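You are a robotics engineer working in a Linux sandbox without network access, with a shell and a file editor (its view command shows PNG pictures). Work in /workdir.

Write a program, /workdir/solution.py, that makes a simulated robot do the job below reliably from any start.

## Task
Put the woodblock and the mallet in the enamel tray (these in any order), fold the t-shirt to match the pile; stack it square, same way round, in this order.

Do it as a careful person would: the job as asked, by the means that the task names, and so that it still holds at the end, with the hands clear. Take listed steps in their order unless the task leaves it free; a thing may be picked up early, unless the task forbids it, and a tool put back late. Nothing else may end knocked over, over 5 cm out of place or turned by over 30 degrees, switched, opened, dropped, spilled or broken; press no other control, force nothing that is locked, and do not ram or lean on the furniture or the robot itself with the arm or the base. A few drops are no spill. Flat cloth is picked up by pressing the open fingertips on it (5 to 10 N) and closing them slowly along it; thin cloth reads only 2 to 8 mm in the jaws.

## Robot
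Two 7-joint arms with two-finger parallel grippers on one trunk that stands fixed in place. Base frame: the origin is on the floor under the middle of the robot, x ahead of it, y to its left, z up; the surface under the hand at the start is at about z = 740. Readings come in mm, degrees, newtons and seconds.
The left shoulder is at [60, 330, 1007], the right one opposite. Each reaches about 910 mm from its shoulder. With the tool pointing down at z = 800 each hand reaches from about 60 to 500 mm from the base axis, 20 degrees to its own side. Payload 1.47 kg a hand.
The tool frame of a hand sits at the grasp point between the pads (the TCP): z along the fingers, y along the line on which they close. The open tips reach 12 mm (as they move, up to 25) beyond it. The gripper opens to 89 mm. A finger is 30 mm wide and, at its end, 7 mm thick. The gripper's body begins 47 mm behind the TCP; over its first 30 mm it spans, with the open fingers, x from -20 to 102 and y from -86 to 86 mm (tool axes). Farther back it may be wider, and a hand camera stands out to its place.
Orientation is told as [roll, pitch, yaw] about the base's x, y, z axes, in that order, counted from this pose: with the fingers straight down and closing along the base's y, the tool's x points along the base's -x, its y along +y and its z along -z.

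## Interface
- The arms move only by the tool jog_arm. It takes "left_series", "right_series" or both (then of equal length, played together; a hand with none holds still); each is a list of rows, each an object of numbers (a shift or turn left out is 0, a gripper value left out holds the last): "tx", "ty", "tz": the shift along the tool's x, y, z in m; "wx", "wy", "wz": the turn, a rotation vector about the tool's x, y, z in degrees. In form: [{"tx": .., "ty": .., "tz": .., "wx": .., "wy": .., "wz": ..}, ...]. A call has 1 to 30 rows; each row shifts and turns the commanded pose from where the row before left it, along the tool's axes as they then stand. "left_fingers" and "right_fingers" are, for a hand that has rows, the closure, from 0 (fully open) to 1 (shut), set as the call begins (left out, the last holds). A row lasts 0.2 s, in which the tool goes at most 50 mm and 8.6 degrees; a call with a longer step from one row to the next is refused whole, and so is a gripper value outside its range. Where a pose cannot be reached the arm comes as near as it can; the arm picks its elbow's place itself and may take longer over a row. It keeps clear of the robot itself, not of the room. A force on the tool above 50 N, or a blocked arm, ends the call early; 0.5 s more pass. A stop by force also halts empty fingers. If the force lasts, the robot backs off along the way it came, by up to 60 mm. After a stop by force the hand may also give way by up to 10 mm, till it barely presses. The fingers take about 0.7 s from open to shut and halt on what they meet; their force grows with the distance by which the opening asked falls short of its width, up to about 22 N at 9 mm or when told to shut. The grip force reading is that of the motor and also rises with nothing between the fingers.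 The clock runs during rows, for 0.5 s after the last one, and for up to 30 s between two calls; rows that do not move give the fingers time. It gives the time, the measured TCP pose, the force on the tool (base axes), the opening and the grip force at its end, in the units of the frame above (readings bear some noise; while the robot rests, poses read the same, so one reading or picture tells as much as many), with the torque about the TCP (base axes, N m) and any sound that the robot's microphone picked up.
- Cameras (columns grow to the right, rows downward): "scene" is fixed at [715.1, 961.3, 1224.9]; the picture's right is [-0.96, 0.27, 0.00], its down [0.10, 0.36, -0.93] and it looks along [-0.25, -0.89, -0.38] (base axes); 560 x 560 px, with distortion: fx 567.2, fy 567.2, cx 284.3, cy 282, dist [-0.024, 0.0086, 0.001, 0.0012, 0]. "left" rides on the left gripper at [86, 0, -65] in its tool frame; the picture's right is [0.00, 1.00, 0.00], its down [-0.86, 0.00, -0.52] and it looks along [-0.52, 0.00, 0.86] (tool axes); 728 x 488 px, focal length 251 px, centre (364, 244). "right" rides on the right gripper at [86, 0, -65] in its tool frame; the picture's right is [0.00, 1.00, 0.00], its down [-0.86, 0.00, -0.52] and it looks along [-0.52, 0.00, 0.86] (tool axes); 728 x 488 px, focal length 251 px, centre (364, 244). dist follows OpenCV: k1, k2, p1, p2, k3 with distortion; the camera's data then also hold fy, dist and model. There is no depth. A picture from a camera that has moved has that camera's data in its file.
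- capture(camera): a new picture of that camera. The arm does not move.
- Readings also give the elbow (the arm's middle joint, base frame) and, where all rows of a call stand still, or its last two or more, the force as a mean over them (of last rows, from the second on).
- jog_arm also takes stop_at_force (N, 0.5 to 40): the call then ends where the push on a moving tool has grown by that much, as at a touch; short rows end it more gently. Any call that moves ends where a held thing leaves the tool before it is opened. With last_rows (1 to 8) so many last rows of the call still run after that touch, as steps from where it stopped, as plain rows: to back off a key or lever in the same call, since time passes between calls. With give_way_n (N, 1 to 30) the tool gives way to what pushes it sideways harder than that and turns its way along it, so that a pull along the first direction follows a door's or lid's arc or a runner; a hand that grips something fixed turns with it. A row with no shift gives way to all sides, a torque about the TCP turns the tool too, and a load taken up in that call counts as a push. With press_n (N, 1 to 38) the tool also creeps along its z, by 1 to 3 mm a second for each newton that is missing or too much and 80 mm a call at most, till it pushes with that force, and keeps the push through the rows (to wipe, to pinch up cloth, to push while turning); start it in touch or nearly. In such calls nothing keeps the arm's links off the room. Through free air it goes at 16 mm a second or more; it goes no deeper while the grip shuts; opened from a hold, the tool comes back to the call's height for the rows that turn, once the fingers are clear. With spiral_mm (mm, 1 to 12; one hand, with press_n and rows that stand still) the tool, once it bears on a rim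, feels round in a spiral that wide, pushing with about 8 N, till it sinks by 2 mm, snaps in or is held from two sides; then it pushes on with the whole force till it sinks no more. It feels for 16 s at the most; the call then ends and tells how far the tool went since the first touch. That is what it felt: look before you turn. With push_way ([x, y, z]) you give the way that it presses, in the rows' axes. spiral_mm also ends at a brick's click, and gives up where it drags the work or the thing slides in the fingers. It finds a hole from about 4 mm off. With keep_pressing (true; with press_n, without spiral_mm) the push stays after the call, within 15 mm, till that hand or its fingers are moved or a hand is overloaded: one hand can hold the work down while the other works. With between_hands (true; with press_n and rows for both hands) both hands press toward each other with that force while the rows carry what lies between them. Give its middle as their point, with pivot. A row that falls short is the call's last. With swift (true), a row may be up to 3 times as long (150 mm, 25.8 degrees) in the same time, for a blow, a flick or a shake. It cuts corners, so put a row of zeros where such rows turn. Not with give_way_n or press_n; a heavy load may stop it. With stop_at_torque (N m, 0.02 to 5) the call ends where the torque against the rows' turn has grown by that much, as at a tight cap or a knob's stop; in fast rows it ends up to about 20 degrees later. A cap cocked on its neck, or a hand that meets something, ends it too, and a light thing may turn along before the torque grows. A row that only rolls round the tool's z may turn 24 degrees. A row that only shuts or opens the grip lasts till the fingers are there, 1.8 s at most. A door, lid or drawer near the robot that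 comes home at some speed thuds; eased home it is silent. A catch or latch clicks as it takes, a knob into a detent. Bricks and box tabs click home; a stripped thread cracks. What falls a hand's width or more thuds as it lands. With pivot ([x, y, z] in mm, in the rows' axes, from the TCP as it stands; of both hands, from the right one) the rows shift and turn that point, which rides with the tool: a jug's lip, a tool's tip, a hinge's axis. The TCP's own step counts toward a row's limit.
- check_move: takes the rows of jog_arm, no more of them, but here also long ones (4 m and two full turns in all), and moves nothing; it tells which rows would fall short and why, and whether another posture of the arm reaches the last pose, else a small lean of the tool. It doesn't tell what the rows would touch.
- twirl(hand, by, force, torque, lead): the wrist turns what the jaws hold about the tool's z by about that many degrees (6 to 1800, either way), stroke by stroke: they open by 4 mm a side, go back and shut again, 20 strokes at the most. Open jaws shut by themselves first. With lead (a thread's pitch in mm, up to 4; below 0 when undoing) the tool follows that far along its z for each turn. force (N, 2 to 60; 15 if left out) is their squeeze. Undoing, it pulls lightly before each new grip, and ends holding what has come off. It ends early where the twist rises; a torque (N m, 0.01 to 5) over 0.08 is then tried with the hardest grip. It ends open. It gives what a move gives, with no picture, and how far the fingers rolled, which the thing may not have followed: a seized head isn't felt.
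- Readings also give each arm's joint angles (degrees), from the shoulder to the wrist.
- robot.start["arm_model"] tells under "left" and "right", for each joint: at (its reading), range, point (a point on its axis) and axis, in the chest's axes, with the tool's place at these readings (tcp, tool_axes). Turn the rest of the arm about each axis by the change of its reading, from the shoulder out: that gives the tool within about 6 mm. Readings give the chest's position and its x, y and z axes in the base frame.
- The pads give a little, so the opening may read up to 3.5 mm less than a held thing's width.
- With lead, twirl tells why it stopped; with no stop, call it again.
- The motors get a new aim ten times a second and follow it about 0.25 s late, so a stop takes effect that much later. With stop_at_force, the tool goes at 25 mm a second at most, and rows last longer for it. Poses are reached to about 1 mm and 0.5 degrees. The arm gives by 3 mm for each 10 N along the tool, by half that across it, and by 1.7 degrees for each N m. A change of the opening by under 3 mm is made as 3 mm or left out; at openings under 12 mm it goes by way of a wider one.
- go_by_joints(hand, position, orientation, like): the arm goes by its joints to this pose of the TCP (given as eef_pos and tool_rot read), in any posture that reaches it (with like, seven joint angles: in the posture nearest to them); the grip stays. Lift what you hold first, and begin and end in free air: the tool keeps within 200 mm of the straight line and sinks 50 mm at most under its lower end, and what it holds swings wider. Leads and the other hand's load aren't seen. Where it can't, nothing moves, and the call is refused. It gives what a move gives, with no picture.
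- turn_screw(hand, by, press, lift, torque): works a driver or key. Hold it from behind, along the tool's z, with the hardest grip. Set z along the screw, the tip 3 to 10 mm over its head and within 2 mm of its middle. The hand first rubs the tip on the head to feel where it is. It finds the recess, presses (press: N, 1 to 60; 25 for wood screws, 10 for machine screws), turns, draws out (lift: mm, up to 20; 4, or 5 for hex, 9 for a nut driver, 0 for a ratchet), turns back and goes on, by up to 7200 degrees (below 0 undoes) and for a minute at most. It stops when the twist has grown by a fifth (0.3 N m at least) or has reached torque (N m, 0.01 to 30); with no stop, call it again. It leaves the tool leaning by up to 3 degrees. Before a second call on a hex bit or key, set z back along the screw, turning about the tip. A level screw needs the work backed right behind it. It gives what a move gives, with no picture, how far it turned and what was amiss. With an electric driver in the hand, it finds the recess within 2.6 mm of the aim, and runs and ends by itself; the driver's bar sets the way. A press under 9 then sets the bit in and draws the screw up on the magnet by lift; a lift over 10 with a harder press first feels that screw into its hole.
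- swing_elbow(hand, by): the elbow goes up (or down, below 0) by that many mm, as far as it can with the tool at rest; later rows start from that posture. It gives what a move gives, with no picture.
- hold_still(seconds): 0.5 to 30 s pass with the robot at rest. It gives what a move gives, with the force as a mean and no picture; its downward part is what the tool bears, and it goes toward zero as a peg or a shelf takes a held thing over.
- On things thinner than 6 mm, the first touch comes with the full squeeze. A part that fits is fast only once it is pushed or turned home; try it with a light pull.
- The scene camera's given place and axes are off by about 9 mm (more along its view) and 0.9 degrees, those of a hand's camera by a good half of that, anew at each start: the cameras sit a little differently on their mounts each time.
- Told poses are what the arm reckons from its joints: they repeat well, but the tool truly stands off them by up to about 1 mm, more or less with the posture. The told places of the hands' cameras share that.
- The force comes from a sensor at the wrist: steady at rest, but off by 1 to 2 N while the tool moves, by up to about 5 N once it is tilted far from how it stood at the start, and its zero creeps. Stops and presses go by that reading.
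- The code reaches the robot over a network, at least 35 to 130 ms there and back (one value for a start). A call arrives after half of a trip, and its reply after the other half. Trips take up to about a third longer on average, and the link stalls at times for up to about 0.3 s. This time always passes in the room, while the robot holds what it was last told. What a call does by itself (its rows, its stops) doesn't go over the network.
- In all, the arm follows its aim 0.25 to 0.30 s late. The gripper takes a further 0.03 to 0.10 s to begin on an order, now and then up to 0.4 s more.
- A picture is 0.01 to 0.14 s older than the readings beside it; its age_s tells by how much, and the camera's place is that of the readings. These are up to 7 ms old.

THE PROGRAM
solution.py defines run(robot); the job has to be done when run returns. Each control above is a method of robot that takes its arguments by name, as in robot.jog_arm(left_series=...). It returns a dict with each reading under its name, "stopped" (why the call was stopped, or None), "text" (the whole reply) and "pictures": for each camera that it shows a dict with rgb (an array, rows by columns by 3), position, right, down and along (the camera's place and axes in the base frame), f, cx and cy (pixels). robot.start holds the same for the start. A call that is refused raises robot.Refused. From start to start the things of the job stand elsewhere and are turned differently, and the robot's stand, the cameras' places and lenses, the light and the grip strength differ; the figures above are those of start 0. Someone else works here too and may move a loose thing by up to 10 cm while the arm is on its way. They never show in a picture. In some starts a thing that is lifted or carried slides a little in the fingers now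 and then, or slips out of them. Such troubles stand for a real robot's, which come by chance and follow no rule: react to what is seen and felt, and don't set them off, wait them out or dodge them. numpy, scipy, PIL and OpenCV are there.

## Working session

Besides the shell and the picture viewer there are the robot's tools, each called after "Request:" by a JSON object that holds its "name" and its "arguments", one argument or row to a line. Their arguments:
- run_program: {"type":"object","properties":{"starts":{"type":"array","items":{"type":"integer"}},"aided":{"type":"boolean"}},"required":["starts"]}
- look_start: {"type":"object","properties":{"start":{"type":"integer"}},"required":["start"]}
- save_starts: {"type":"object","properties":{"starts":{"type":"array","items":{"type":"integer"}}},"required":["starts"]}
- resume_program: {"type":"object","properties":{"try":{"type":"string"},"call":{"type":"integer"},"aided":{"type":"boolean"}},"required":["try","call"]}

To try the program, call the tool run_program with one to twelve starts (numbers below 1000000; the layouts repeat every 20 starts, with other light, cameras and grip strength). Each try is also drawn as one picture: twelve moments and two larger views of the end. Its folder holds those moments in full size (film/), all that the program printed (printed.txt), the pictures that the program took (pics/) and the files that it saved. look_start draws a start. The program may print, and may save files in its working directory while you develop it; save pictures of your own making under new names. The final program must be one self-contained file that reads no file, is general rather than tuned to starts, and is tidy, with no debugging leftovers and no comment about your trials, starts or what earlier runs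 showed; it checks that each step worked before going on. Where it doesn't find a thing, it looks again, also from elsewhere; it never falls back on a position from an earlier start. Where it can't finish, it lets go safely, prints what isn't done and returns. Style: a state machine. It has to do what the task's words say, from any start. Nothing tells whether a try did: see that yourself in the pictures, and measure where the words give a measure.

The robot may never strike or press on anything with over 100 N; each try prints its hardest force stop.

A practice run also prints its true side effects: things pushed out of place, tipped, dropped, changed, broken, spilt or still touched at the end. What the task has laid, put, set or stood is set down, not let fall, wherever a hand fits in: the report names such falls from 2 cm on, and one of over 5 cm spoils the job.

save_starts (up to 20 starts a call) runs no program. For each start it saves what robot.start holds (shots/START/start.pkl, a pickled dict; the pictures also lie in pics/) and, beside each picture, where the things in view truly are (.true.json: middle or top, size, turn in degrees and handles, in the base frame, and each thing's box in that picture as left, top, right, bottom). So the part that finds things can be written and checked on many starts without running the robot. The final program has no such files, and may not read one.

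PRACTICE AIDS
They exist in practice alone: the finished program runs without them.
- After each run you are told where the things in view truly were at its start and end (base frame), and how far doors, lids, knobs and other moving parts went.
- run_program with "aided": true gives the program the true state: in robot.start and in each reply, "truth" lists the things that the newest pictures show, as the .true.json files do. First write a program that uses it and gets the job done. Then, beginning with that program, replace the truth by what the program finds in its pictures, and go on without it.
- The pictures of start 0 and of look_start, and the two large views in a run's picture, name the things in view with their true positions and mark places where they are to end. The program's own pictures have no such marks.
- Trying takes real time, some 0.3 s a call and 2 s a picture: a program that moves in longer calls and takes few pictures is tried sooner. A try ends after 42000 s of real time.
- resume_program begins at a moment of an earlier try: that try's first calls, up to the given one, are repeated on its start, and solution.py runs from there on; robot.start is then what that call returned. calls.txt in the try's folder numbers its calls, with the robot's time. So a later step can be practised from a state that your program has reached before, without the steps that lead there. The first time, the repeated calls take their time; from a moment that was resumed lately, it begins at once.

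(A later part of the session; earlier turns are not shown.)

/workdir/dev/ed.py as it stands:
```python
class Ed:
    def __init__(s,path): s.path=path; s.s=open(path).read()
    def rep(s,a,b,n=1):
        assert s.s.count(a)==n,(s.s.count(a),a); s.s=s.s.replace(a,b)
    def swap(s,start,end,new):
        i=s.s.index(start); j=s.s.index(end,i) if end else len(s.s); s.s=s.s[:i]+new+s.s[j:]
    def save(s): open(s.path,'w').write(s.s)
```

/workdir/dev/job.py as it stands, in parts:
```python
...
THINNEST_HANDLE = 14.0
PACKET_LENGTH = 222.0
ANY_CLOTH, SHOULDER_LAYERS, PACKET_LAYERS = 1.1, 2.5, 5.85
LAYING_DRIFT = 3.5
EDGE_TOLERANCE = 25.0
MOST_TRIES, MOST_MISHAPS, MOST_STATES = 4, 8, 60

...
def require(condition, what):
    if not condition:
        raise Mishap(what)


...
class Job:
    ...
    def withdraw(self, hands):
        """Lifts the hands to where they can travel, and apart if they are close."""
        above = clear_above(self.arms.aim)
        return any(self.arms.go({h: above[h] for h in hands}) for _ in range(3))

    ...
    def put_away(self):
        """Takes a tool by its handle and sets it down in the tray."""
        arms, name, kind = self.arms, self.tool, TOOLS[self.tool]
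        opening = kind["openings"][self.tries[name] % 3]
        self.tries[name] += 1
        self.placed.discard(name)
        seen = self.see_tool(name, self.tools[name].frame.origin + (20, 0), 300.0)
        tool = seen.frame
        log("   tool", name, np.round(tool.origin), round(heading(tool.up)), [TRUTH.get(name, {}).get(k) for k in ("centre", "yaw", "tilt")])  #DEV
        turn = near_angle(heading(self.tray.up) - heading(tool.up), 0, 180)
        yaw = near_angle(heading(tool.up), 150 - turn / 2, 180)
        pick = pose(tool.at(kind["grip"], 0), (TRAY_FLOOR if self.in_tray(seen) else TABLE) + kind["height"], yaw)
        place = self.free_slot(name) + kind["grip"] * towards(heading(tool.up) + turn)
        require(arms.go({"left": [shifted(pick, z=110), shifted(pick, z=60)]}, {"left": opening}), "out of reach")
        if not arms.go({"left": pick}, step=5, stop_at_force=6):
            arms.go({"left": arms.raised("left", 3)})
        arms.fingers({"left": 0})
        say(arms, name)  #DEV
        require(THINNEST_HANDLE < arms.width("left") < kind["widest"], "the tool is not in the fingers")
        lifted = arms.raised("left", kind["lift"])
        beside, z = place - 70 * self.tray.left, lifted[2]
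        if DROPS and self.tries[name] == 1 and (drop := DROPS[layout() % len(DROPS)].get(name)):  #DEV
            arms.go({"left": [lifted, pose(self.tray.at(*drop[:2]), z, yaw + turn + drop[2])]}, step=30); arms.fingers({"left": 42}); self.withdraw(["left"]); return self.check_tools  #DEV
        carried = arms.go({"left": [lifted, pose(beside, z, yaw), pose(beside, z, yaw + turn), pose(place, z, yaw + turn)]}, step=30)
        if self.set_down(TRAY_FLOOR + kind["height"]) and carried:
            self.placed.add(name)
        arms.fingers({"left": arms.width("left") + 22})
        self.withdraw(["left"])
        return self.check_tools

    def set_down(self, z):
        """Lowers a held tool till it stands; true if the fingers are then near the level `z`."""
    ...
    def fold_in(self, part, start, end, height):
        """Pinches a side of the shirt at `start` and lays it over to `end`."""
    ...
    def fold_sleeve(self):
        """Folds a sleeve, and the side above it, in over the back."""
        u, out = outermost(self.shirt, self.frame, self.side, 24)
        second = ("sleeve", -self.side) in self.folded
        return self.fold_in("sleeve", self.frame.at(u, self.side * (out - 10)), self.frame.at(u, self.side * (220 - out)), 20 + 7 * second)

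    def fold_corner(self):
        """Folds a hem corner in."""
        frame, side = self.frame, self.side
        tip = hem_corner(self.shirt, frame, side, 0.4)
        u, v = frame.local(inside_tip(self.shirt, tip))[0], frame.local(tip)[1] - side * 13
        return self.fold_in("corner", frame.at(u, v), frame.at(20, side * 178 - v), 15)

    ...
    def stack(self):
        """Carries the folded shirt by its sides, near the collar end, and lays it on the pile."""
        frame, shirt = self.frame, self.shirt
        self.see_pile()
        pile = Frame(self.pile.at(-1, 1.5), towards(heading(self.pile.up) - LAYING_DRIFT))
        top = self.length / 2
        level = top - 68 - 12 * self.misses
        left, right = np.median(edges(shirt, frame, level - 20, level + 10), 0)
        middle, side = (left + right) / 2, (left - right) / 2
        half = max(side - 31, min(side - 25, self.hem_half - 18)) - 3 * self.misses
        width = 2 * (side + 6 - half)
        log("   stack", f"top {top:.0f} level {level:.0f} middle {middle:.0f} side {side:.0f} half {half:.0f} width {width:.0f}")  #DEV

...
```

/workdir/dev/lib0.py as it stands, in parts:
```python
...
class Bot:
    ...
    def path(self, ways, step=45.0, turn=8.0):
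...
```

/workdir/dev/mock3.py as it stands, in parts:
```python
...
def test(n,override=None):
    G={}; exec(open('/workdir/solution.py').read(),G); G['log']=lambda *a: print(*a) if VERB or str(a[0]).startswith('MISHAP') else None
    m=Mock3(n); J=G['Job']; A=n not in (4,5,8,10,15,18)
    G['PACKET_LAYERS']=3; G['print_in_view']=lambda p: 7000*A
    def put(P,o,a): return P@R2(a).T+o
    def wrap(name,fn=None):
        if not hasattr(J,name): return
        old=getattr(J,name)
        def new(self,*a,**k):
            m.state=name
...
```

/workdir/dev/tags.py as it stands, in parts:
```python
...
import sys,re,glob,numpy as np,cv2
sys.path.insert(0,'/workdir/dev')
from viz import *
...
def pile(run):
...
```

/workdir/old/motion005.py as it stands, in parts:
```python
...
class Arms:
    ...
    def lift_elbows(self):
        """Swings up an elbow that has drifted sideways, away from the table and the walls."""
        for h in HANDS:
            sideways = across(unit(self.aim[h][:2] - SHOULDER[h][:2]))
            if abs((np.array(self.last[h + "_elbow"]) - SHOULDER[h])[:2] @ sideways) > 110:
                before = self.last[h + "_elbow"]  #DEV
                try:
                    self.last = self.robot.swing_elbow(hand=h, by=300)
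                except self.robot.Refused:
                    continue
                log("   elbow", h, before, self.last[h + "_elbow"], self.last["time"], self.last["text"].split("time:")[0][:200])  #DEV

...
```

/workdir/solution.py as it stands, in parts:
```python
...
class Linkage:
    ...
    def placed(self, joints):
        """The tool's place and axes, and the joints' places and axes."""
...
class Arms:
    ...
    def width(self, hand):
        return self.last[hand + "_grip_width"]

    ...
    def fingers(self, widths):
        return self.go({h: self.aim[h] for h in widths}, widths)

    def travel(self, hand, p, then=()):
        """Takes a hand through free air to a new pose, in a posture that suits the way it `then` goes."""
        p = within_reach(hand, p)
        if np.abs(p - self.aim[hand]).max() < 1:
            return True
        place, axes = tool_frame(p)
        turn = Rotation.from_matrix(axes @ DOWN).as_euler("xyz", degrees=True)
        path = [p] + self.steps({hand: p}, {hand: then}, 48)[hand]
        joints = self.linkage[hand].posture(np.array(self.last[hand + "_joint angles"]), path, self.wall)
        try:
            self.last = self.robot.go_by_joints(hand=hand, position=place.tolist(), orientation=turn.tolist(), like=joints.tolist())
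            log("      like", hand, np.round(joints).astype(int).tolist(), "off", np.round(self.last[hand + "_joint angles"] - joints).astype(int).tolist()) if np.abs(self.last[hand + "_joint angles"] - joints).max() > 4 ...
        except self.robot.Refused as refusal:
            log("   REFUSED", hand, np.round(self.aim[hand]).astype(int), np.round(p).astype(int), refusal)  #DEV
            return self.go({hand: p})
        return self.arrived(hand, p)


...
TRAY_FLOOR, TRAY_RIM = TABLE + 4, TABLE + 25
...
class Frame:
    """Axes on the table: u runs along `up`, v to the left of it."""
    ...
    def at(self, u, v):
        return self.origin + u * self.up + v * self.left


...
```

Request:
{"name": "run_program", "arguments": {
  "starts": [120,121,122,123,124,125,126,127,128,129,130,131]
}}

```text
start 120: the program ran to its end; ended at 288 s after 173 calls; force stops 0; side effects: none; picture: runs/013_start120/film.png
truly, at the start (base frame, mm): woodblock middle [381.0, 151.0, 765.0], turned -57.0 degrees; tray top [502.0, 377.0, 744.0], turned -100.0 degrees; mallet middle [620.0, 208.0, 760.0], turned -90.0 degrees; yellow t-shirt middle [538.0, -93.0, 771.0], its own corners (two of the hem, then the upper outer ends) [[615.0, -86.0, 741.0], [543.0, -96.0, 741.0], [487.0, 8.0, 741.0], [592.0, -168.0, 741.0]], the middle of its top edge [453.0, -69.0, 745.0], 21% lying open; enamel tray middle [502.0, 377.0, 752.0], turned -100.0 degrees
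truly, at the end (base frame, mm): woodblock middle [452.0, 356.0, 769.0], turned -100.0 degrees; tray top [502.0, 377.0, 744.0], turned -100.0 degrees; mallet middle [508.0, 410.0, 764.0], turned -100.0 degrees; yellow t-shirt middle [528.0, -438.0, 794.0], its own corners (two of the hem, then the upper outer ends) [[577.0, -393.0, 789.0], [577.0, -462.0, 790.0], [574.0, -455.0, 791.0], [542.0, -397.0, 797.0]], the middle of its top edge [649.0, -419.0, 783.0], 30% lying open; enamel tray middle [502.0, 377.0, 752.0], turned -100.0 degrees; folded yellow t-shirt middle [540.0, -437.0, 771.0], turned -81.0 degrees; folded yellow t-shirt middle [551.0, -426.0, 750.0], turned -84.0 degrees
done

start 121: the program ran to its end; ended at 292 s after 173 calls; force stops 0; side effects: none; picture: runs/013_start121/film.png
truly, at the start (base frame, mm): woodblock middle [319.0, 260.0, 765.0], turned -63.0 degrees; tray top [473.0, 467.0, 744.0], turned -68.0 degrees; mallet middle [529.0, 251.0, 760.0], turned 118.0 degrees; yellow t-shirt middle [488.0, 7.0, 771.0], its own corners (two of the hem, then the upper outer ends) [[565.0, 14.0, 741.0], [493.0, 4.0, 741.0], [437.0, 108.0, 741.0], [542.0, -68.0, 741.0]], the middle of its top edge [403.0, 31.0, 745.0], 21% lying open; folded yellow t-shirt middle [439.0, -394.0, 771.0], turned -97.0 degrees; folded yellow t-shirt middle [448.0, -398.0, 750.0], turned -99.0 degrees; enamel tray middle [473.0, 467.0, 752.0], turned -68.0 degrees
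truly, at the end (base frame, mm): woodblock middle [526.0, 459.0, 769.0], turned -68.0 degrees; tray top [473.0, 467.0, 744.0], turned -68.0 degrees; mallet middle [462.0, 502.0, 764.0], turned 112.0 degrees; yellow t-shirt middle [426.0, -387.0, 794.0], its own corners (two of the hem, then the upper outer ends) [[495.0, -366.0, 790.0], [470.0, -446.0, 789.0], [437.0, -430.0, 787.0], [446.0, -357.0, 790.0]], the middle of its top edge [542.0, -407.0, 783.0], 29% lying open; enamel tray middle [473.0, 467.0, 752.0], turned -68.0 degrees; folded yellow t-shirt middle [439.0, -394.0, 771.0], turned -97.0 degrees; folded yellow t-shirt middle [448.0, -398.0, 750.0], turned -99.0 degrees
done

start 122: the program ran to its end; ended at 294 s after 171 calls; force stops 0; side effects: none; picture: runs/013_start122/film.png
truly, at the start (base frame, mm): woodblock middle [330.0, 213.0, 765.0], turned 137.0 degrees; tray top [445.0, 386.0, 744.0], turned -93.0 degrees; mallet middle [609.0, 206.0, 760.0], turned 58.0 degrees; yellow t-shirt middle [488.0, -43.0, 771.0], its own corners (two of the hem, then the upper outer ends) [[565.0, -36.0, 741.0], [493.0, -46.0, 741.0], [437.0, 58.0, 741.0], [542.0, -118.0, 741.0]], the middle of its top edge [403.0, -19.0, 745.0], 21% lying open; folded yellow t-shirt middle [428.0, -379.0, 771.0], turned -79.0 degrees; enamel tray middle [445.0, 386.0, 752.0], turned -93.0 degrees; folded yellow t-shirt middle [438.0, -367.0, 750.0], turned -82.0 degrees
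truly, at the end (base frame, mm): woodblock middle [486.0, 354.0, 769.0], turned 86.0 degrees; tray top [445.0, 386.0, 744.0], turned -93.0 degrees; mallet middle [447.0, 421.0, 764.0], turned 87.0 degrees; yellow t-shirt middle [417.0, -382.0, 795.0], its own corners (two of the hem, then the upper outer ends) [[474.0, -354.0, 793.0], [473.0, -434.0, 794.0], [449.0, -401.0, 792.0], [421.0, -343.0, 791.0]], the middle of its top edge [526.0, -356.0, 783.0], 29% lying open; enamel tray middle [445.0, 386.0, 752.0], turned -93.0 degrees; folded yellow t-shirt middle [428.0, -379.0, 771.0], turned -79.0 degrees; folded yellow t-shirt middle [438.0, -367.0, 750.0], turned -82.0 degrees
done

start 123: the program ran to its end; ended at 304 s after 171 calls; force stops 0; side effects: none; picture: runs/013_start123/film.png
truly, at the start (base frame, mm): woodblock middle [322.0, 293.0, 765.0], turned 92.0 degrees; tray top [477.0, 525.0, 744.0], turned -90.0 degrees; mallet middle [475.0, 304.0, 760.0], turned 133.0 degrees; yellow t-shirt middle [488.0, 57.0, 771.0], its own corners (two of the hem, then the upper outer ends) [[565.0, 64.0, 741.0], [493.0, 54.0, 741.0], [437.0, 158.0, 741.0], [542.0, -18.0, 741.0]], the middle of its top edge [403.0, 81.0, 745.0], 21% lying open; folded yellow t-shirt middle [463.0, -288.0, 771.0], turned -80.0 degrees; folded yellow t-shirt middle [474.0, -276.0, 750.0], turned -83.0 degrees
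truly, at the end (base frame, mm): woodblock middle [520.0, 494.0, 769.0], turned 90.0 degrees; tray top [477.0, 525.0, 744.0], turned -90.0 degrees; mallet middle [477.0, 558.0, 764.0], turned 89.0 degrees; yellow t-shirt middle [452.0, -286.0, 794.0], its own corners (two of the hem, then the upper outer ends) [[515.0, -255.0, 788.0], [504.0, -323.0, 793.0], [482.0, -309.0, 788.0], [465.0, -254.0, 799.0]], the middle of its top edge [571.0, -265.0, 783.0], 30% lying open; folded yellow t-shirt middle [463.0, -288.0, 771.0], turned -80.0 degrees; enamel tray middle [477.0, 525.0, 752.0], turned -90.0 degrees; folded yellow t-shirt middle [474.0, -276.0, 750.0], turned -83.0 degrees
done

start 124: the program ran to its end; ended at 295 s after 162 calls; force stops 0; side effects: none; picture: runs/013_start124/film.png
truly, at the start (base frame, mm): woodblock middle [441.0, 156.0, 765.0], turned -122.0 degrees; tray top [479.0, 340.0, 744.0], turned -73.0 degrees; mallet middle [636.0, 159.0, 760.0], turned 67.0 degrees; yellow t-shirt middle [542.0, -67.0, 771.0], its own corners (two of the hem, then the upper outer ends) [[465.0, -74.0, 741.0], [537.0, -64.0, 741.0], [593.0, -168.0, 741.0], [488.0, 9.0, 741.0]], the middle of its top edge [627.0, -91.0, 745.0], 20% lying open; enamel tray middle [479.0, 340.0, 752.0], turned -73.0 degrees; folded yellow t-shirt middle [489.0, -463.0, 771.0], turned -94.0 degrees; folded yellow t-shirt middle [499.0, -463.0, 750.0], turned -96.0 degrees
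truly, at the end (base frame, mm): woodblock middle [529.0, 322.0, 769.0], turned -74.0 degrees; tray top [479.0, 340.0, 744.0], turned -73.0 degrees; mallet middle [468.0, 371.0, 764.0], turned 105.0 degrees; yellow t-shirt middle [473.0, -459.0, 794.0], its own corners (two of the hem, then the upper outer ends) [[534.0, -421.0, 792.0], [509.0, -513.0, 789.0], [478.0, -530.0, 796.0], [497.0, -453.0, 793.0]], the middle of its top edge [584.0, -472.0, 783.0], 29% lying open; enamel tray middle [479.0, 340.0, 752.0], turned -73.0 degrees; folded yellow t-shirt middle [489.0, -463.0, 771.0], turned -94.0 degrees; folded yellow t-shirt middle [499.0, -463.0, 750.0], turned -96.0 degrees
done

start 125: the program ran to its end; ended at 283 s after 165 calls; force stops 0; side effects: none; picture: runs/013_start125/film.png
truly, at the start (base frame, mm): woodblock middle [327.0, 236.0, 765.0], turned -157.0 degrees; tray top [365.0, 470.0, 744.0], turned -101.0 degrees; mallet middle [525.0, 239.0, 760.0], turned 74.0 degrees; yellow t-shirt middle [442.0, 33.0, 771.0], its own corners (two of the hem, then the upper outer ends) [[365.0, 26.0, 741.0], [437.0, 36.0, 741.0], [493.0, -68.0, 741.0], [388.0, 109.0, 741.0]], the middle of its top edge [527.0, 9.0, 745.0], 20% lying open; enamel tray middle [365.0, 470.0, 752.0], turned -101.0 degrees; folded yellow t-shirt middle [364.0, -358.0, 771.0], turned -87.0 degrees; folded yellow t-shirt middle [375.0, -352.0, 750.0], turned -90.0 degrees
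truly, at the end (base frame, mm): woodblock middle [404.0, 433.0, 769.0], turned -102.0 degrees; tray top [365.0, 470.0, 744.0], turned -101.0 degrees; mallet middle [373.0, 505.0, 764.0], turned 79.0 degrees; yellow t-shirt middle [351.0, -362.0, 795.0], its own corners (two of the hem, then the upper outer ends) [[402.0, -319.0, 793.0], [388.0, -414.0, 794.0], [377.0, -402.0, 796.0], [377.0, -329.0, 787.0]], the middle of its top edge [472.0, -366.0, 783.0], 29% lying open; folded yellow t-shirt middle [364.0, -358.0, 771.0], turned -87.0 degrees; enamel tray middle [365.0, 470.0, 752.0], turned -101.0 degrees; folded yellow t-shirt middle [375.0, -352.0, 750.0], turned -90.0 degrees; washing tub middle [674.0, -334.0, 782.0], turned -93.0 degrees
done

start 126: the program ran to its end; ended at 279 s after 160 calls; force stops 0; side effects: none; picture: runs/013_start126/film.png
truly, at the start (base frame, mm): woodblock middle [328.0, 285.0, 765.0], turned -99.0 degrees; tray top [376.0, 508.0, 744.0], turned -83.0 degrees; mallet middle [545.0, 320.0, 760.0], turned -128.0 degrees; yellow t-shirt middle [438.0, 57.0, 771.0], its own corners (two of the hem, then the upper outer ends) [[515.0, 64.0, 741.0], [443.0, 54.0, 741.0], [387.0, 158.0, 741.0], [492.0, -18.0, 741.0]], the middle of its top edge [353.0, 81.0, 745.0], 21% lying open; folded yellow t-shirt middle [400.0, -361.0, 771.0], turned -91.0 degrees; folded yellow t-shirt middle [410.0, -359.0, 750.0], turned -93.0 degrees
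truly, at the end (base frame, mm): woodblock middle [336.0, 474.0, 769.0], turned -84.0 degrees; tray top [376.0, 508.0, 744.0], turned -83.0 degrees; mallet middle [373.0, 542.0, 764.0], turned -84.0 degrees; yellow t-shirt middle [389.0, -359.0, 794.0], its own corners (two of the hem, then the upper outer ends) [[473.0, -288.0, 785.0], [440.0, -399.0, 792.0], [407.0, -376.0, 790.0], [410.0, -333.0, 797.0]], the middle of its top edge [506.0, -363.0, 783.0], 30% lying open; folded yellow t-shirt middle [400.0, -361.0, 771.0], turned -91.0 degrees; enamel tray middle [376.0, 508.0, 752.0], turned -83.0 degrees; folded yellow t-shirt middle [410.0, -359.0, 750.0], turned -93.0 degrees
done

start 127: the program ran to its end; ended at 288 s after 171 calls; force stops 0; side effects: none; picture: runs/013_start127/film.png
truly, at the start (base frame, mm): woodblock middle [339.0, 265.0, 765.0], turned -19.0 degrees; tray top [425.0, 469.0, 744.0], turned -107.0 degrees; mallet middle [466.0, 239.0, 760.0], turned 30.0 degrees; yellow t-shirt middle [438.0, 7.0, 771.0], its own corners (two of the hem, then the upper outer ends) [[515.0, 14.0, 741.0], [443.0, 4.0, 741.0], [387.0, 108.0, 741.0], [492.0, -68.0, 741.0]], the middle of its top edge [353.0, 31.0, 745.0], 21% lying open; folded yellow t-shirt middle [456.0, -321.0, 771.0], turned -90.0 degrees; enamel tray middle [425.0, 469.0, 752.0], turned -107.0 degrees; folded yellow t-shirt middle [466.0, -318.0, 750.0], turned -92.0 degrees
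truly, at the end (base frame, mm): woodblock middle [458.0, 424.0, 769.0], turned -108.0 degrees; tray top [425.0, 469.0, 744.0], turned -107.0 degrees; mallet middle [433.0, 499.0, 764.0], turned 71.0 degrees; yellow t-shirt middle [443.0, -320.0, 794.0], its own corners (two of the hem, then the upper outer ends) [[517.0, -274.0, 790.0], [494.0, -366.0, 787.0], [461.0, -337.0, 793.0], [447.0, -291.0, 796.0]], the middle of its top edge [560.0, -315.0, 783.0], 31% lying open; enamel tray middle [425.0, 469.0, 752.0], turned -107.0 degrees; folded yellow t-shirt middle [456.0, -321.0, 771.0], turned -90.0 degrees; folded yellow t-shirt middle [466.0, -318.0, 750.0], turned -92.0 degrees
done

start 128: the program ran to its end; ended at 278 s after 164 calls; force stops 0; side effects: none; picture: runs/013_start128/film.png
truly, at the start (base frame, mm): woodblock middle [301.0, 141.0, 765.0], turned 91.0 degrees; tray top [420.0, 337.0, 744.0], turned -92.0 degrees; mallet middle [512.0, 154.0, 760.0], turned 127.0 degrees; yellow t-shirt middle [442.0, -67.0, 771.0], its own corners (two of the hem, then the upper outer ends) [[365.0, -74.0, 741.0], [437.0, -64.0, 741.0], [493.0, -168.0, 741.0], [388.0, 8.0, 741.0]], the middle of its top edge [527.0, -91.0, 745.0], 20% lying open; folded yellow t-shirt middle [393.0, -419.0, 771.0], turned -85.0 degrees; folded yellow t-shirt middle [405.0, -411.0, 750.0], turned -87.0 degrees; washing tub middle [722.0, -396.0, 782.0], turned -70.0 degrees; enamel tray middle [420.0, 337.0, 752.0], turned -92.0 degrees
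truly, at the end (base frame, mm): woodblock middle [463.0, 308.0, 769.0], turned 88.0 degrees; tray top [420.0, 337.0, 744.0], turned -92.0 degrees; mallet middle [421.0, 374.0, 764.0], turned 90.0 degrees; yellow t-shirt middle [380.0, -418.0, 794.0], its own corners (two of the hem, then the upper outer ends) [[432.0, -356.0, 792.0], [438.0, -458.0, 792.0], [402.0, -466.0, 792.0], [421.0, -393.0, 787.0]], the middle of its top edge [501.0, -425.0, 783.0], 29% lying open; enamel tray middle [420.0, 337.0, 752.0], turned -92.0 degrees; folded yellow t-shirt middle [393.0, -419.0, 771.0], turned -85.0 degrees; folded yellow t-shirt middle [405.0, -411.0, 750.0], turned -87.0 degrees
done

start 129: the program ran to its end; ended at 292 s after 171 calls; force stops 0; side effects: none; picture: runs/013_start129/film.png
truly, at the start (base frame, mm): woodblock middle [404.0, 242.0, 765.0], turned -31.0 degrees; tray top [482.0, 417.0, 744.0], turned -104.0 degrees; mallet middle [573.0, 207.0, 760.0], turned -58.0 degrees; yellow t-shirt middle [538.0, -43.0, 771.0], its own corners (two of the hem, then the upper outer ends) [[615.0, -36.0, 741.0], [543.0, -46.0, 741.0], [487.0, 58.0, 741.0], [592.0, -118.0, 741.0]], the middle of its top edge [453.0, -19.0, 745.0], 21% lying open; folded yellow t-shirt middle [470.0, -435.0, 771.0], turned -89.0 degrees; folded yellow t-shirt middle [480.0, -431.0, 750.0], turned -91.0 degrees; enamel tray middle [482.0, 417.0, 752.0], turned -104.0 degrees
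truly, at the end (base frame, mm): woodblock middle [430.0, 400.0, 769.0], turned -104.0 degrees; tray top [482.0, 417.0, 744.0], turned -104.0 degrees; mallet middle [485.0, 452.0, 764.0], turned -103.0 degrees; yellow t-shirt middle [453.0, -424.0, 793.0], its own corners (two of the hem, then the upper outer ends) [[523.0, -380.0, 791.0], [503.0, -487.0, 788.0], [492.0, -441.0, 791.0], [463.0, -388.0, 789.0]], the middle of its top edge [576.0, -418.0, 783.0], 32% lying open; enamel tray middle [482.0, 417.0, 752.0], turned -104.0 degrees; folded yellow t-shirt middle [470.0, -435.0, 771.0], turned -89.0 degrees; folded yellow t-shirt middle [480.0, -431.0, 750.0], turned -91.0 degrees
done

start 130: the program ran to its end; ended at 276 s after 163 calls; force stops 0; side effects: none; picture: runs/013_start130/film.png
truly, at the start (base frame, mm): woodblock middle [347.0, 340.0, 765.0], turned 14.0 degrees; tray top [415.0, 513.0, 744.0], turned -96.0 degrees; mallet middle [578.0, 265.0, 760.0], turned -46.0 degrees; yellow t-shirt middle [492.0, 83.0, 771.0], its own corners (two of the hem, then the upper outer ends) [[415.0, 76.0, 741.0], [487.0, 86.0, 741.0], [543.0, -18.0, 741.0], [438.0, 159.0, 741.0]], the middle of its top edge [577.0, 59.0, 745.0], 20% lying open; enamel tray middle [415.0, 513.0, 752.0], turned -96.0 degrees; folded yellow t-shirt middle [438.0, -318.0, 771.0], turned -69.0 degrees; folded yellow t-shirt middle [447.0, -309.0, 750.0], turned -72.0 degrees
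truly, at the end (base frame, mm): woodblock middle [365.0, 490.0, 769.0], turned 82.0 degrees; mallet middle [416.0, 549.0, 764.0], turned -95.0 degrees; yellow t-shirt middle [431.0, -328.0, 795.0], its own corners (two of the hem, then the upper outer ends) [[467.0, -286.0, 794.0], [498.0, -360.0, 791.0], [463.0, -368.0, 792.0], [445.0, -304.0, 792.0]], the middle of its top edge [542.0, -297.0, 783.0], 28% lying open; folded yellow t-shirt middle [438.0, -318.0, 771.0], turned -69.0 degrees; enamel tray middle [415.0, 513.0, 752.0], turned -96.0 degrees; folded yellow t-shirt middle [447.0, -309.0, 750.0], turned -72.0 degrees
done

start 131: the program ran to its end; ended at 296 s after 171 calls; force stops 0; side effects: none; picture: runs/013_start131/film.png
truly, at the start (base frame, mm): woodblock middle [283.0, 291.0, 765.0], turned 140.0 degrees; tray top [459.0, 484.0, 744.0], turned -93.0 degrees; mallet middle [419.0, 262.0, 760.0], turned -37.0 degrees; yellow t-shirt middle [438.0, 57.0, 771.0], its own corners (two of the hem, then the upper outer ends) [[515.0, 64.0, 741.0], [443.0, 54.0, 741.0], [387.0, 158.0, 741.0], [492.0, -18.0, 741.0]], the middle of its top edge [353.0, 81.0, 745.0], 21% lying open; folded yellow t-shirt middle [397.0, -268.0, 771.0], turned -92.0 degrees; folded yellow t-shirt middle [407.0, -267.0, 750.0], turned -95.0 degrees; enamel tray middle [459.0, 484.0, 752.0], turned -93.0 degrees
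truly, at the end (base frame, mm): woodblock middle [408.0, 461.0, 769.0], turned 86.0 degrees; tray top [459.0, 484.0, 744.0], turned -93.0 degrees; mallet middle [459.0, 518.0, 764.0], turned -93.0 degrees; yellow t-shirt middle [380.0, -263.0, 795.0], its own corners (two of the hem, then the upper outer ends) [[446.0, -221.0, 793.0], [436.0, -285.0, 788.0], [397.0, -294.0, 786.0], [412.0, -235.0, 786.0]], the middle of its top edge [494.0, -271.0, 783.0], 28% lying open; enamel tray middle [459.0, 484.0, 752.0], turned -93.0 degrees; folded yellow t-shirt middle [397.0, -268.0, 771.0], turned -92.0 degrees; folded yellow t-shirt middle [407.0, -267.0, 750.0], turned -95.0 degrees
done
```

```bash
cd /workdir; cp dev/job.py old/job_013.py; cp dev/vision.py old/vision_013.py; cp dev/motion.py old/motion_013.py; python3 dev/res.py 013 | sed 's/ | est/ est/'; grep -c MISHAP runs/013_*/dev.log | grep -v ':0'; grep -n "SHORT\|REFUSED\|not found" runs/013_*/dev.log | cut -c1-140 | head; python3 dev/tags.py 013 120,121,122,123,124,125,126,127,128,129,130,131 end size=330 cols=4
```

```text
120 half 4.8/4.1 T 8.9/8.1 | u -118 121 L 95 93 93 92 R -96 -96 -93 -93 fold -110 -115 sh 106 102 est 0,0,-1 yaw 9 top
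121 half 4.5/3.8 T 7.0/7.7 | u -113 110 L 98 95 95 91 R -82 -89 -95 -80 fold -105 -111 sh 99 94 est 0,0,0 yaw -7 top
122 half 4.4/4.8 T 8.8/12.8 | u -112 110 L 93 91 88 89 R -96 -94 -95 -88 fold -106 -110 sh 98 98 est -1,-1,1 yaw 11 top
123 half 4.0/4.0 T 7.6/7.9 | u -117 115 L 102 97 93 90 R -86 -92 -97 -85 fold -102 -116 sh 105 102 est 1,-1,0 yaw 10 top
124 half 4.0/5.2 T 9.2/8.0 | u -121 106 L 105 99 93 92 R -87 -90 -87 -83 fold -112 -120 sh 96 95 est -2,4,0 yaw -4 top
125 half 5.2/5.7 T 7.6/6.7 | u -119 120 L 89 90 85 81 R -98 -103 -96 -92 fold -112 -114 sh 100 108 est 1,-3,-1 yaw 3 top
126 half 4.1/4.3 T 8.9/8.4 | u -118 119 L 95 97 106 102 R -95 -94 -92 -86 fold -109 -115 sh 105 107 est 1,1,1 yaw -1 top
127 half 3.6/3.6 T 7.6/8.4 | u -117 111 L 97 98 99 96 R -103 -103 -102 -90 fold -107 -113 sh 101 103 est -1,-2,0 yaw 1 top
128 half 4.8/6.0 T 7.2/7.6 | u -118 116 L 103 99 95 85 R -88 -91 -87 -88 fold -106 -116 sh 99 101 est -1,1,-2 yaw 6 top
129 half 6.1/5.1 T 8.2/7.5 | u -126 114 L 113 108 105 102 R -86 -91 -96 -84 fold -114 -124 sh 104 96 est 0,3,-1 yaw 1 top
130 half 6.4/4.3 T 8.4/8.4 | u -113 117 L 90 86 86 86 R -107 -100 -98 -90 fold -105 -107 sh 101 105 est -1,0,0 yaw 21 top
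131 half 4.1/3.2 T 9.9/6.9 | u -121 111 L 101 97 95 93 R -93 -93 -89 -88 fold -112 -119 sh 99 98 est 0,0,-2 yaw -2 top
```

View /tmp/seq.png

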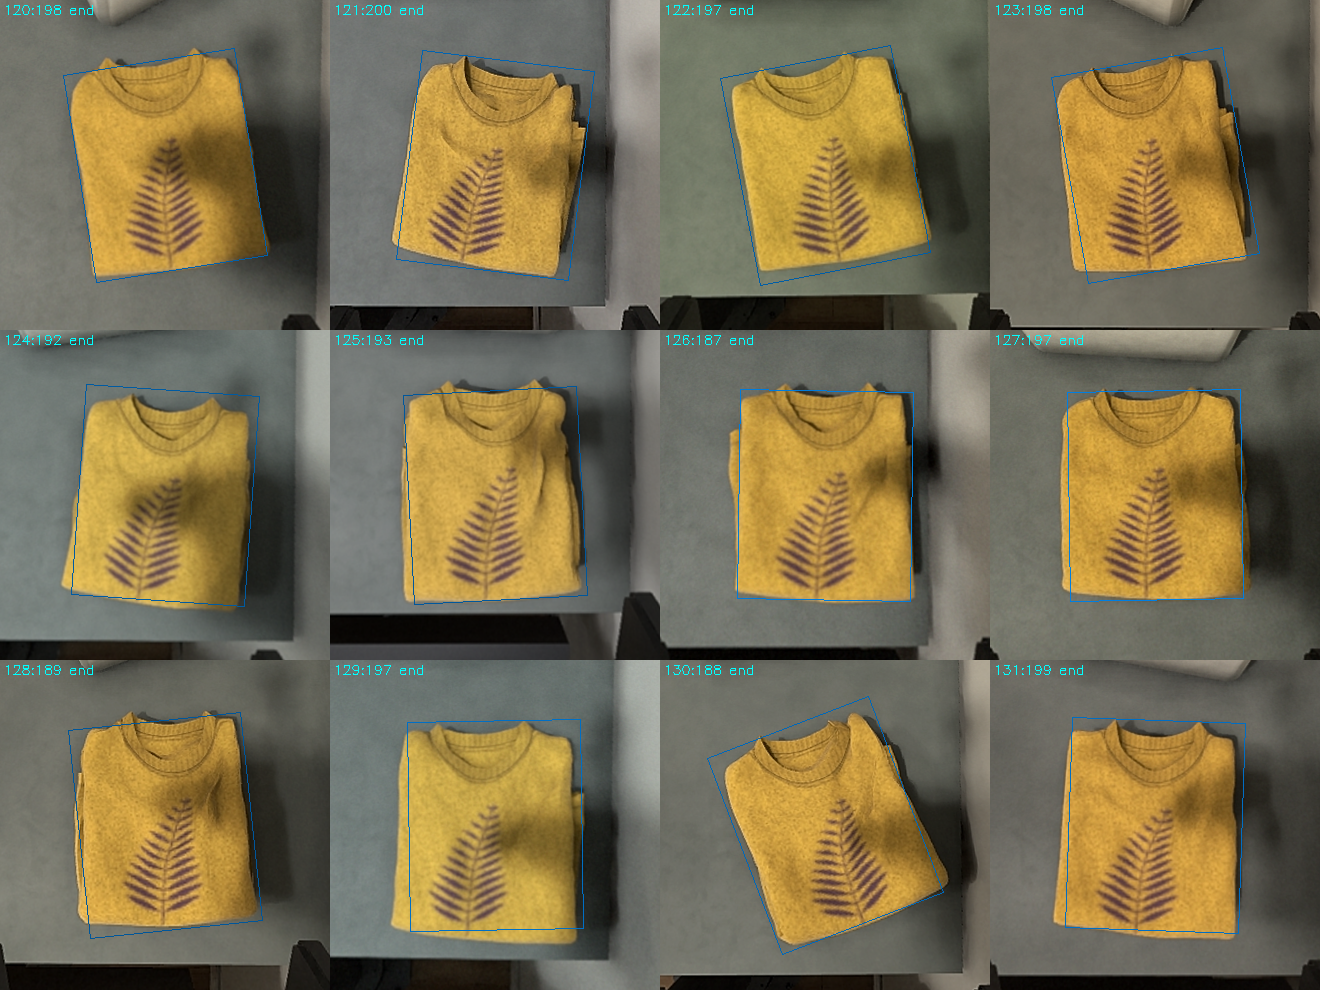

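```bash
cd /workdir; for s in 120 121 122 123 124 125 126 127 128 129 130 131; do echo -n "$s "; grep -o "^== fold_[a-z]*" runs/013_start$s/dev.log | cut -c9-9 | tr -d '\n'; echo -n " "; grep "   frame" runs/013_start$s/dev.log | tail -1 | sed 's/.*edges //' | tr '\n' ' '; grep "   half" runs/013_start$s/dev.log | tail -1 | sed 's/.*middle/mid/; s/ to .*//'; done; python3 dev/tags.py 013 121,123,126 sides:-1,packet:0,packet:-1,end size=340
```

```text
120 scsch [[89,92,94,95,95,96,94,95,93,92],[-85,-91,-92,-94,-93,-94,-92,-91,-91,-90]] mid 0 half 67 goal 1 hem_half 90
121 scsch [[91,95,96,96,95,93,92,89,87,84],[-87,-91,-92,-94,-91,-91,-90,-90,-91,-90]] mid -3 half 64 goal 2 hem_half 91
122 scsch [[79,87,89,91,91,93,91,92,92,88],[-91,-91,-93,-95,-96,-96,-94,-92,-92,-90]] mid -1 half 66 goal -4 hem_half 89
123 scsch [[85,90,92,93,95,94,90,87,87,84],[-87,-90,-92,-93,-93,-94,-94,-93,-93,-90]] mid -3 half 64 goal -1 hem_half 88
124 scsch [[100,101,100,100,95,92,90,89,88,85],[-92,-97,-98,-97,-97,-96,-95,-95,-96,-95]] mid -4 half 68 goal 3 hem_half 97
125 scsch [[89,91,89,89,86,84,82,80,82,78],[-95,-99,-101,-103,-104,-102,-100,-100,-100,-96]] mid -9 half 65 goal -4 hem_half 93
126 scsh [[94,99,100,99,100,97,94,93,92,87],[-96,-93,-94,-93,-90,-89,-88,-87,-88,-87]] mid 1 half 64 goal 1 hem_half 96
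127 scsch [[67,76,89,96,97,94,93,92,89,86],[-95,-98,-99,-100,-99,-98,-95,-96,-95,-92]] mid -4 half 66 goal -12 hem_half 84
128 scsch [[89,91,88,87,87,82,80,79,79,76],[-97,-98,-104,-107,-105,-104,-100,-101,-101,-98]] mid -11 half 64 goal -4 hem_half 93
129 scsch [[106,108,108,108,106,104,100,99,99,95],[-96,-96,-94,-92,-88,-88,-88,-87,-89,-87]] mid 5 half 68 goal 5 hem_half 101
130 scsch [[87,84,86,87,85,84,84,83,81,78],[-91,-98,-98,-103,-103,-102,-100,-101,-101,-100]] mid -10 half 67 goal -4 hem_half 90
131 scsch [[89,94,98,100,101,101,100,98,96,91],[-79,-79,-84,-86,-88,-87,-91,-92,-92,-92]] mid 1 half 68 goal 7 hem_half 85
```

View /tmp/seq.png

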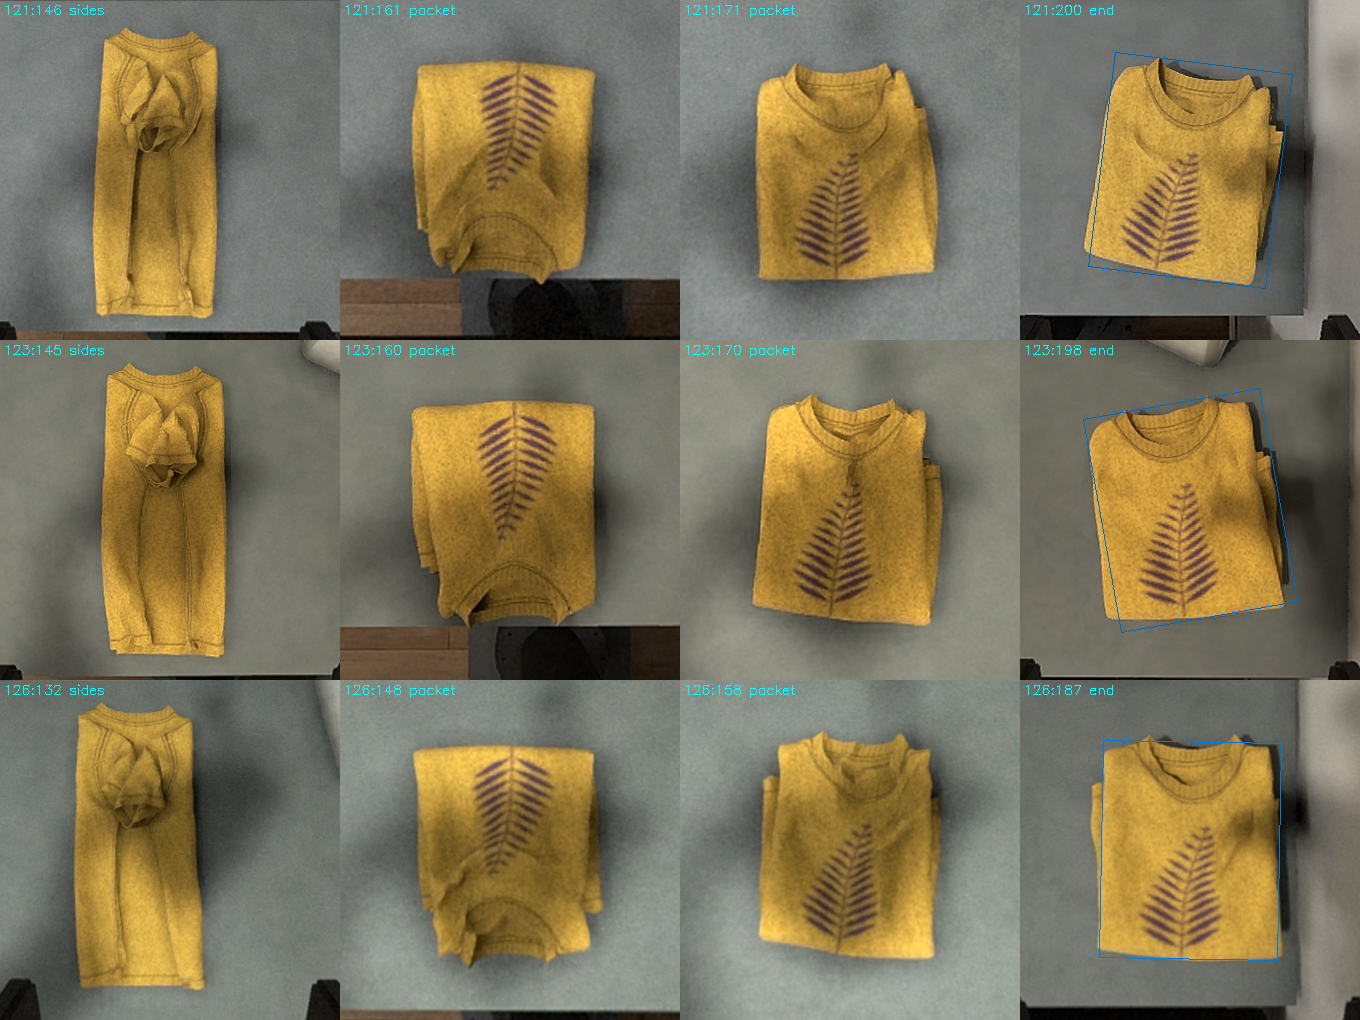

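```bash
cd /workdir; grep -n "left the tool" runs/013_*/dev.log | awk -F: '$2<60' | cut -c1-90; cat > /tmp/e.py <<'E'
import sys; sys.path.insert(0,'/workdir/dev')
from ed import Ed
e=Ed('/workdir/dev/job.py')
e.rep('''        if self.set_down(TRAY_FLOOR + kind["height"]) and carried:
            self.placed.add(name)
        arms.fingers({"left": arms.width("left") + 22})
        self.withdraw(["left"])
''','''        stands = self.set_down(TRAY_FLOOR + kind["height"])
        arms.fingers({"left": max(42, arms.width("left") + 22)})
        self.withdraw(["left"])
        require(carried and stands, f"the {name} slipped or caught on something")
        self.placed.add(name)
''')
e.rep('"the tool is not in the fingers"','f"the {name} is not in the fingers"')
e.rep('MOST_TRIES, MOST_MISHAPS, MOST_STATES = 4, 8, 60','MOST_TRIES, MOST_MISHAPS, MOST_STATES = 5, 12, 64')
e.rep('PACKET_LENGTH = 222.0','PACKET_LENGTH = 222.0\nSLEEVE_CREASE, CORNER_CREASE = 113.5, 86.5')
e.rep('''        return self.fold_in("sleeve", self.frame.at(u, self.side * (out - 10)), self.frame.at(u, self.side * (220 - out)), 20 + 7 * second)
''','''        start, end = (self.frame.at(u, self.side * v) for v in (out - 10, 2 * SLEEVE_CREASE - out))
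        return self.fold_in("sleeve", start, end, 20 + 7 * second)
''')
e.rep('side * 178 - v','2 * side * CORNER_CREASE - v')
e.rep('Frame(self.pile.at(-1, 1.5), ','Frame(self.pile.origin, ')
e.save()
E
python3 /tmp/e.py
cat > dev/final.py <<'E'
"""builds the tidy solution.py"""
import re
HEAD='''"""Puts the mallet and the woodblock in the tray, folds the t-shirt and stacks it on its pile.

The job is a state machine (class Job). Its states, in their usual order:

    survey                                  calibrate the hand cameras, find the table and the cloth
    check_tools, put_away                   until both tools have been set down in the tray
    choose_lane                             pick the free strip of table to fold on
    inspect, open_by_tips, lay_by_hem       until the shirt lies flat on its face
    fold_sleeve, fold_corner, check_sides   until it is a straight strip
    fold_half, check_packet, turn_round     until it lies folded, its collar pointing as the pile's does
    stack, check_stack                      lay it on the pile and look at the result

After a mishap the hands let go, and the machine goes on from the last state that looked.
Lengths are in mm, angles in degrees and forces in N; places are in the base frame.
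"""
'''
s=HEAD+''.join(open(f'/workdir/dev/{n}.py').read().rstrip('\n')+'\n' for n in('motion','vision','job'))
s='\n'.join(l for l in s.split('\n') if not l.endswith('#DEV'))
s=s.replace('except self.robot.Refused as refusal:','except self.robot.Refused:')
s=re.sub(r'\n{4,}','\n\n\n',s)
open('/workdir/solution.py','w').write(s)
E
python3 dev/final.py; python3 -m pyflakes solution.py 2>&1 | head; grep -n "DEV\|TRUTH\|say(\|snap\|DROPS\|[^.]log(\|time\.\|open(" solution.py; wc solution.py; awk 'length>124 {print FILENAME":"FNR": "$0}' solution.py | sed 's/solution.py://'
```

```text
python3.13: No module named pyflakes
 1082  6842 53264 solution.py
263:             self.last = self.robot.go_by_joints(hand=hand, position=place.tolist(), orientation=turn.tolist(), like=joints.tolist())
458:     red, blue = (c - np.median(c[:100]) for c in tints(cv2.GaussianBlur(np.asarray(picture["rgb"], np.float32), (0, 0), 0.7))[:2])
616:         require(all(self.arms.travel(h, to.get(h, self.parked(h)), (then or {}).get(h, ())) for h in order), "a hand did not get to its place")
654:         self.pile, self.pile_size, self.pile_mask = print_frame(self.sight, pile), (pile.length, pile.width), grown(pile.mask, 24)
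676:         arms.go({h: [arms.raised(h, trim[h] + share * follow[h]) for share in (0.3, 0.7, 1, 1)] for h in grips}, {h: 0 for h in grips})
680:             arms.go({h: [arms.raised(h, -share * follow[h]) for share in (0.3, 0.7, 1, 1)] for h in grips}, {h: width for h in grips})
702:         self.arms.go({h: [shifted(aim[h], z=0.3), shifted(aim[h], z=0.6), shifted(aim[h], sweep, 4), shifted(aim[h], sweep, 70)]
783:             self.tools[name] = find_tool(overview, name, self.edge) or self.see_tool(name, (self.edge + 220, self.lane + 220))
809:         carried = arms.go({"left": [lifted, pose(beside, z, yaw), pose(beside, z, yaw + turn), pose(place, z, yaw + turn)]}, step=30)
858:             way = ((110, 1090), (140, 1030), (400, 790), (435, 765)) if away else ((480, 1090), (440, 1030), (170, 790), (135, 765))
884:             way = ((15, 1200), (55, 1140), (410, 785), (450, 757)) if away else ((510, 1200), (470, 1140), (104, 785), (64, 757))
885:             return [pair((x + u, y), half - slack, z, yaw) for (u, z), yaw, slack in zip(way, (between, between, last, last), (0, 0, 1, 4))]
887:         lifting = [pair(frame.at(140, 0), half, 960, first, angle=angle), pair(frame.at(200, 0), half, 1180, between, angle=angle),
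963:         levels = {self.own_hand(side): u[np.abs(v - middle - side * (half + 10)) < 3].max() - 16 - 5 * self.misses for side in (1, -1)}
970:         self.pinch(grips, 44 + 8 * self.misses, stops + [{h: shifted(p, -40 * frame.up) for h, p in ends.items()}], SHOULDER_LAYERS)
1025:         lifting = [hands(frame, level - 4, TABLE + 20, picking), hands(frame, level - 0.2 * hang, TABLE + 0.6 * hang, picking),
1044:         self.arms.go({h: [shifted(p, z=55), p, shifted(p, z=0.5), shifted(p, z=60)] for h, p in low.items()}, {h: 0 for h in low}, step=24)
```

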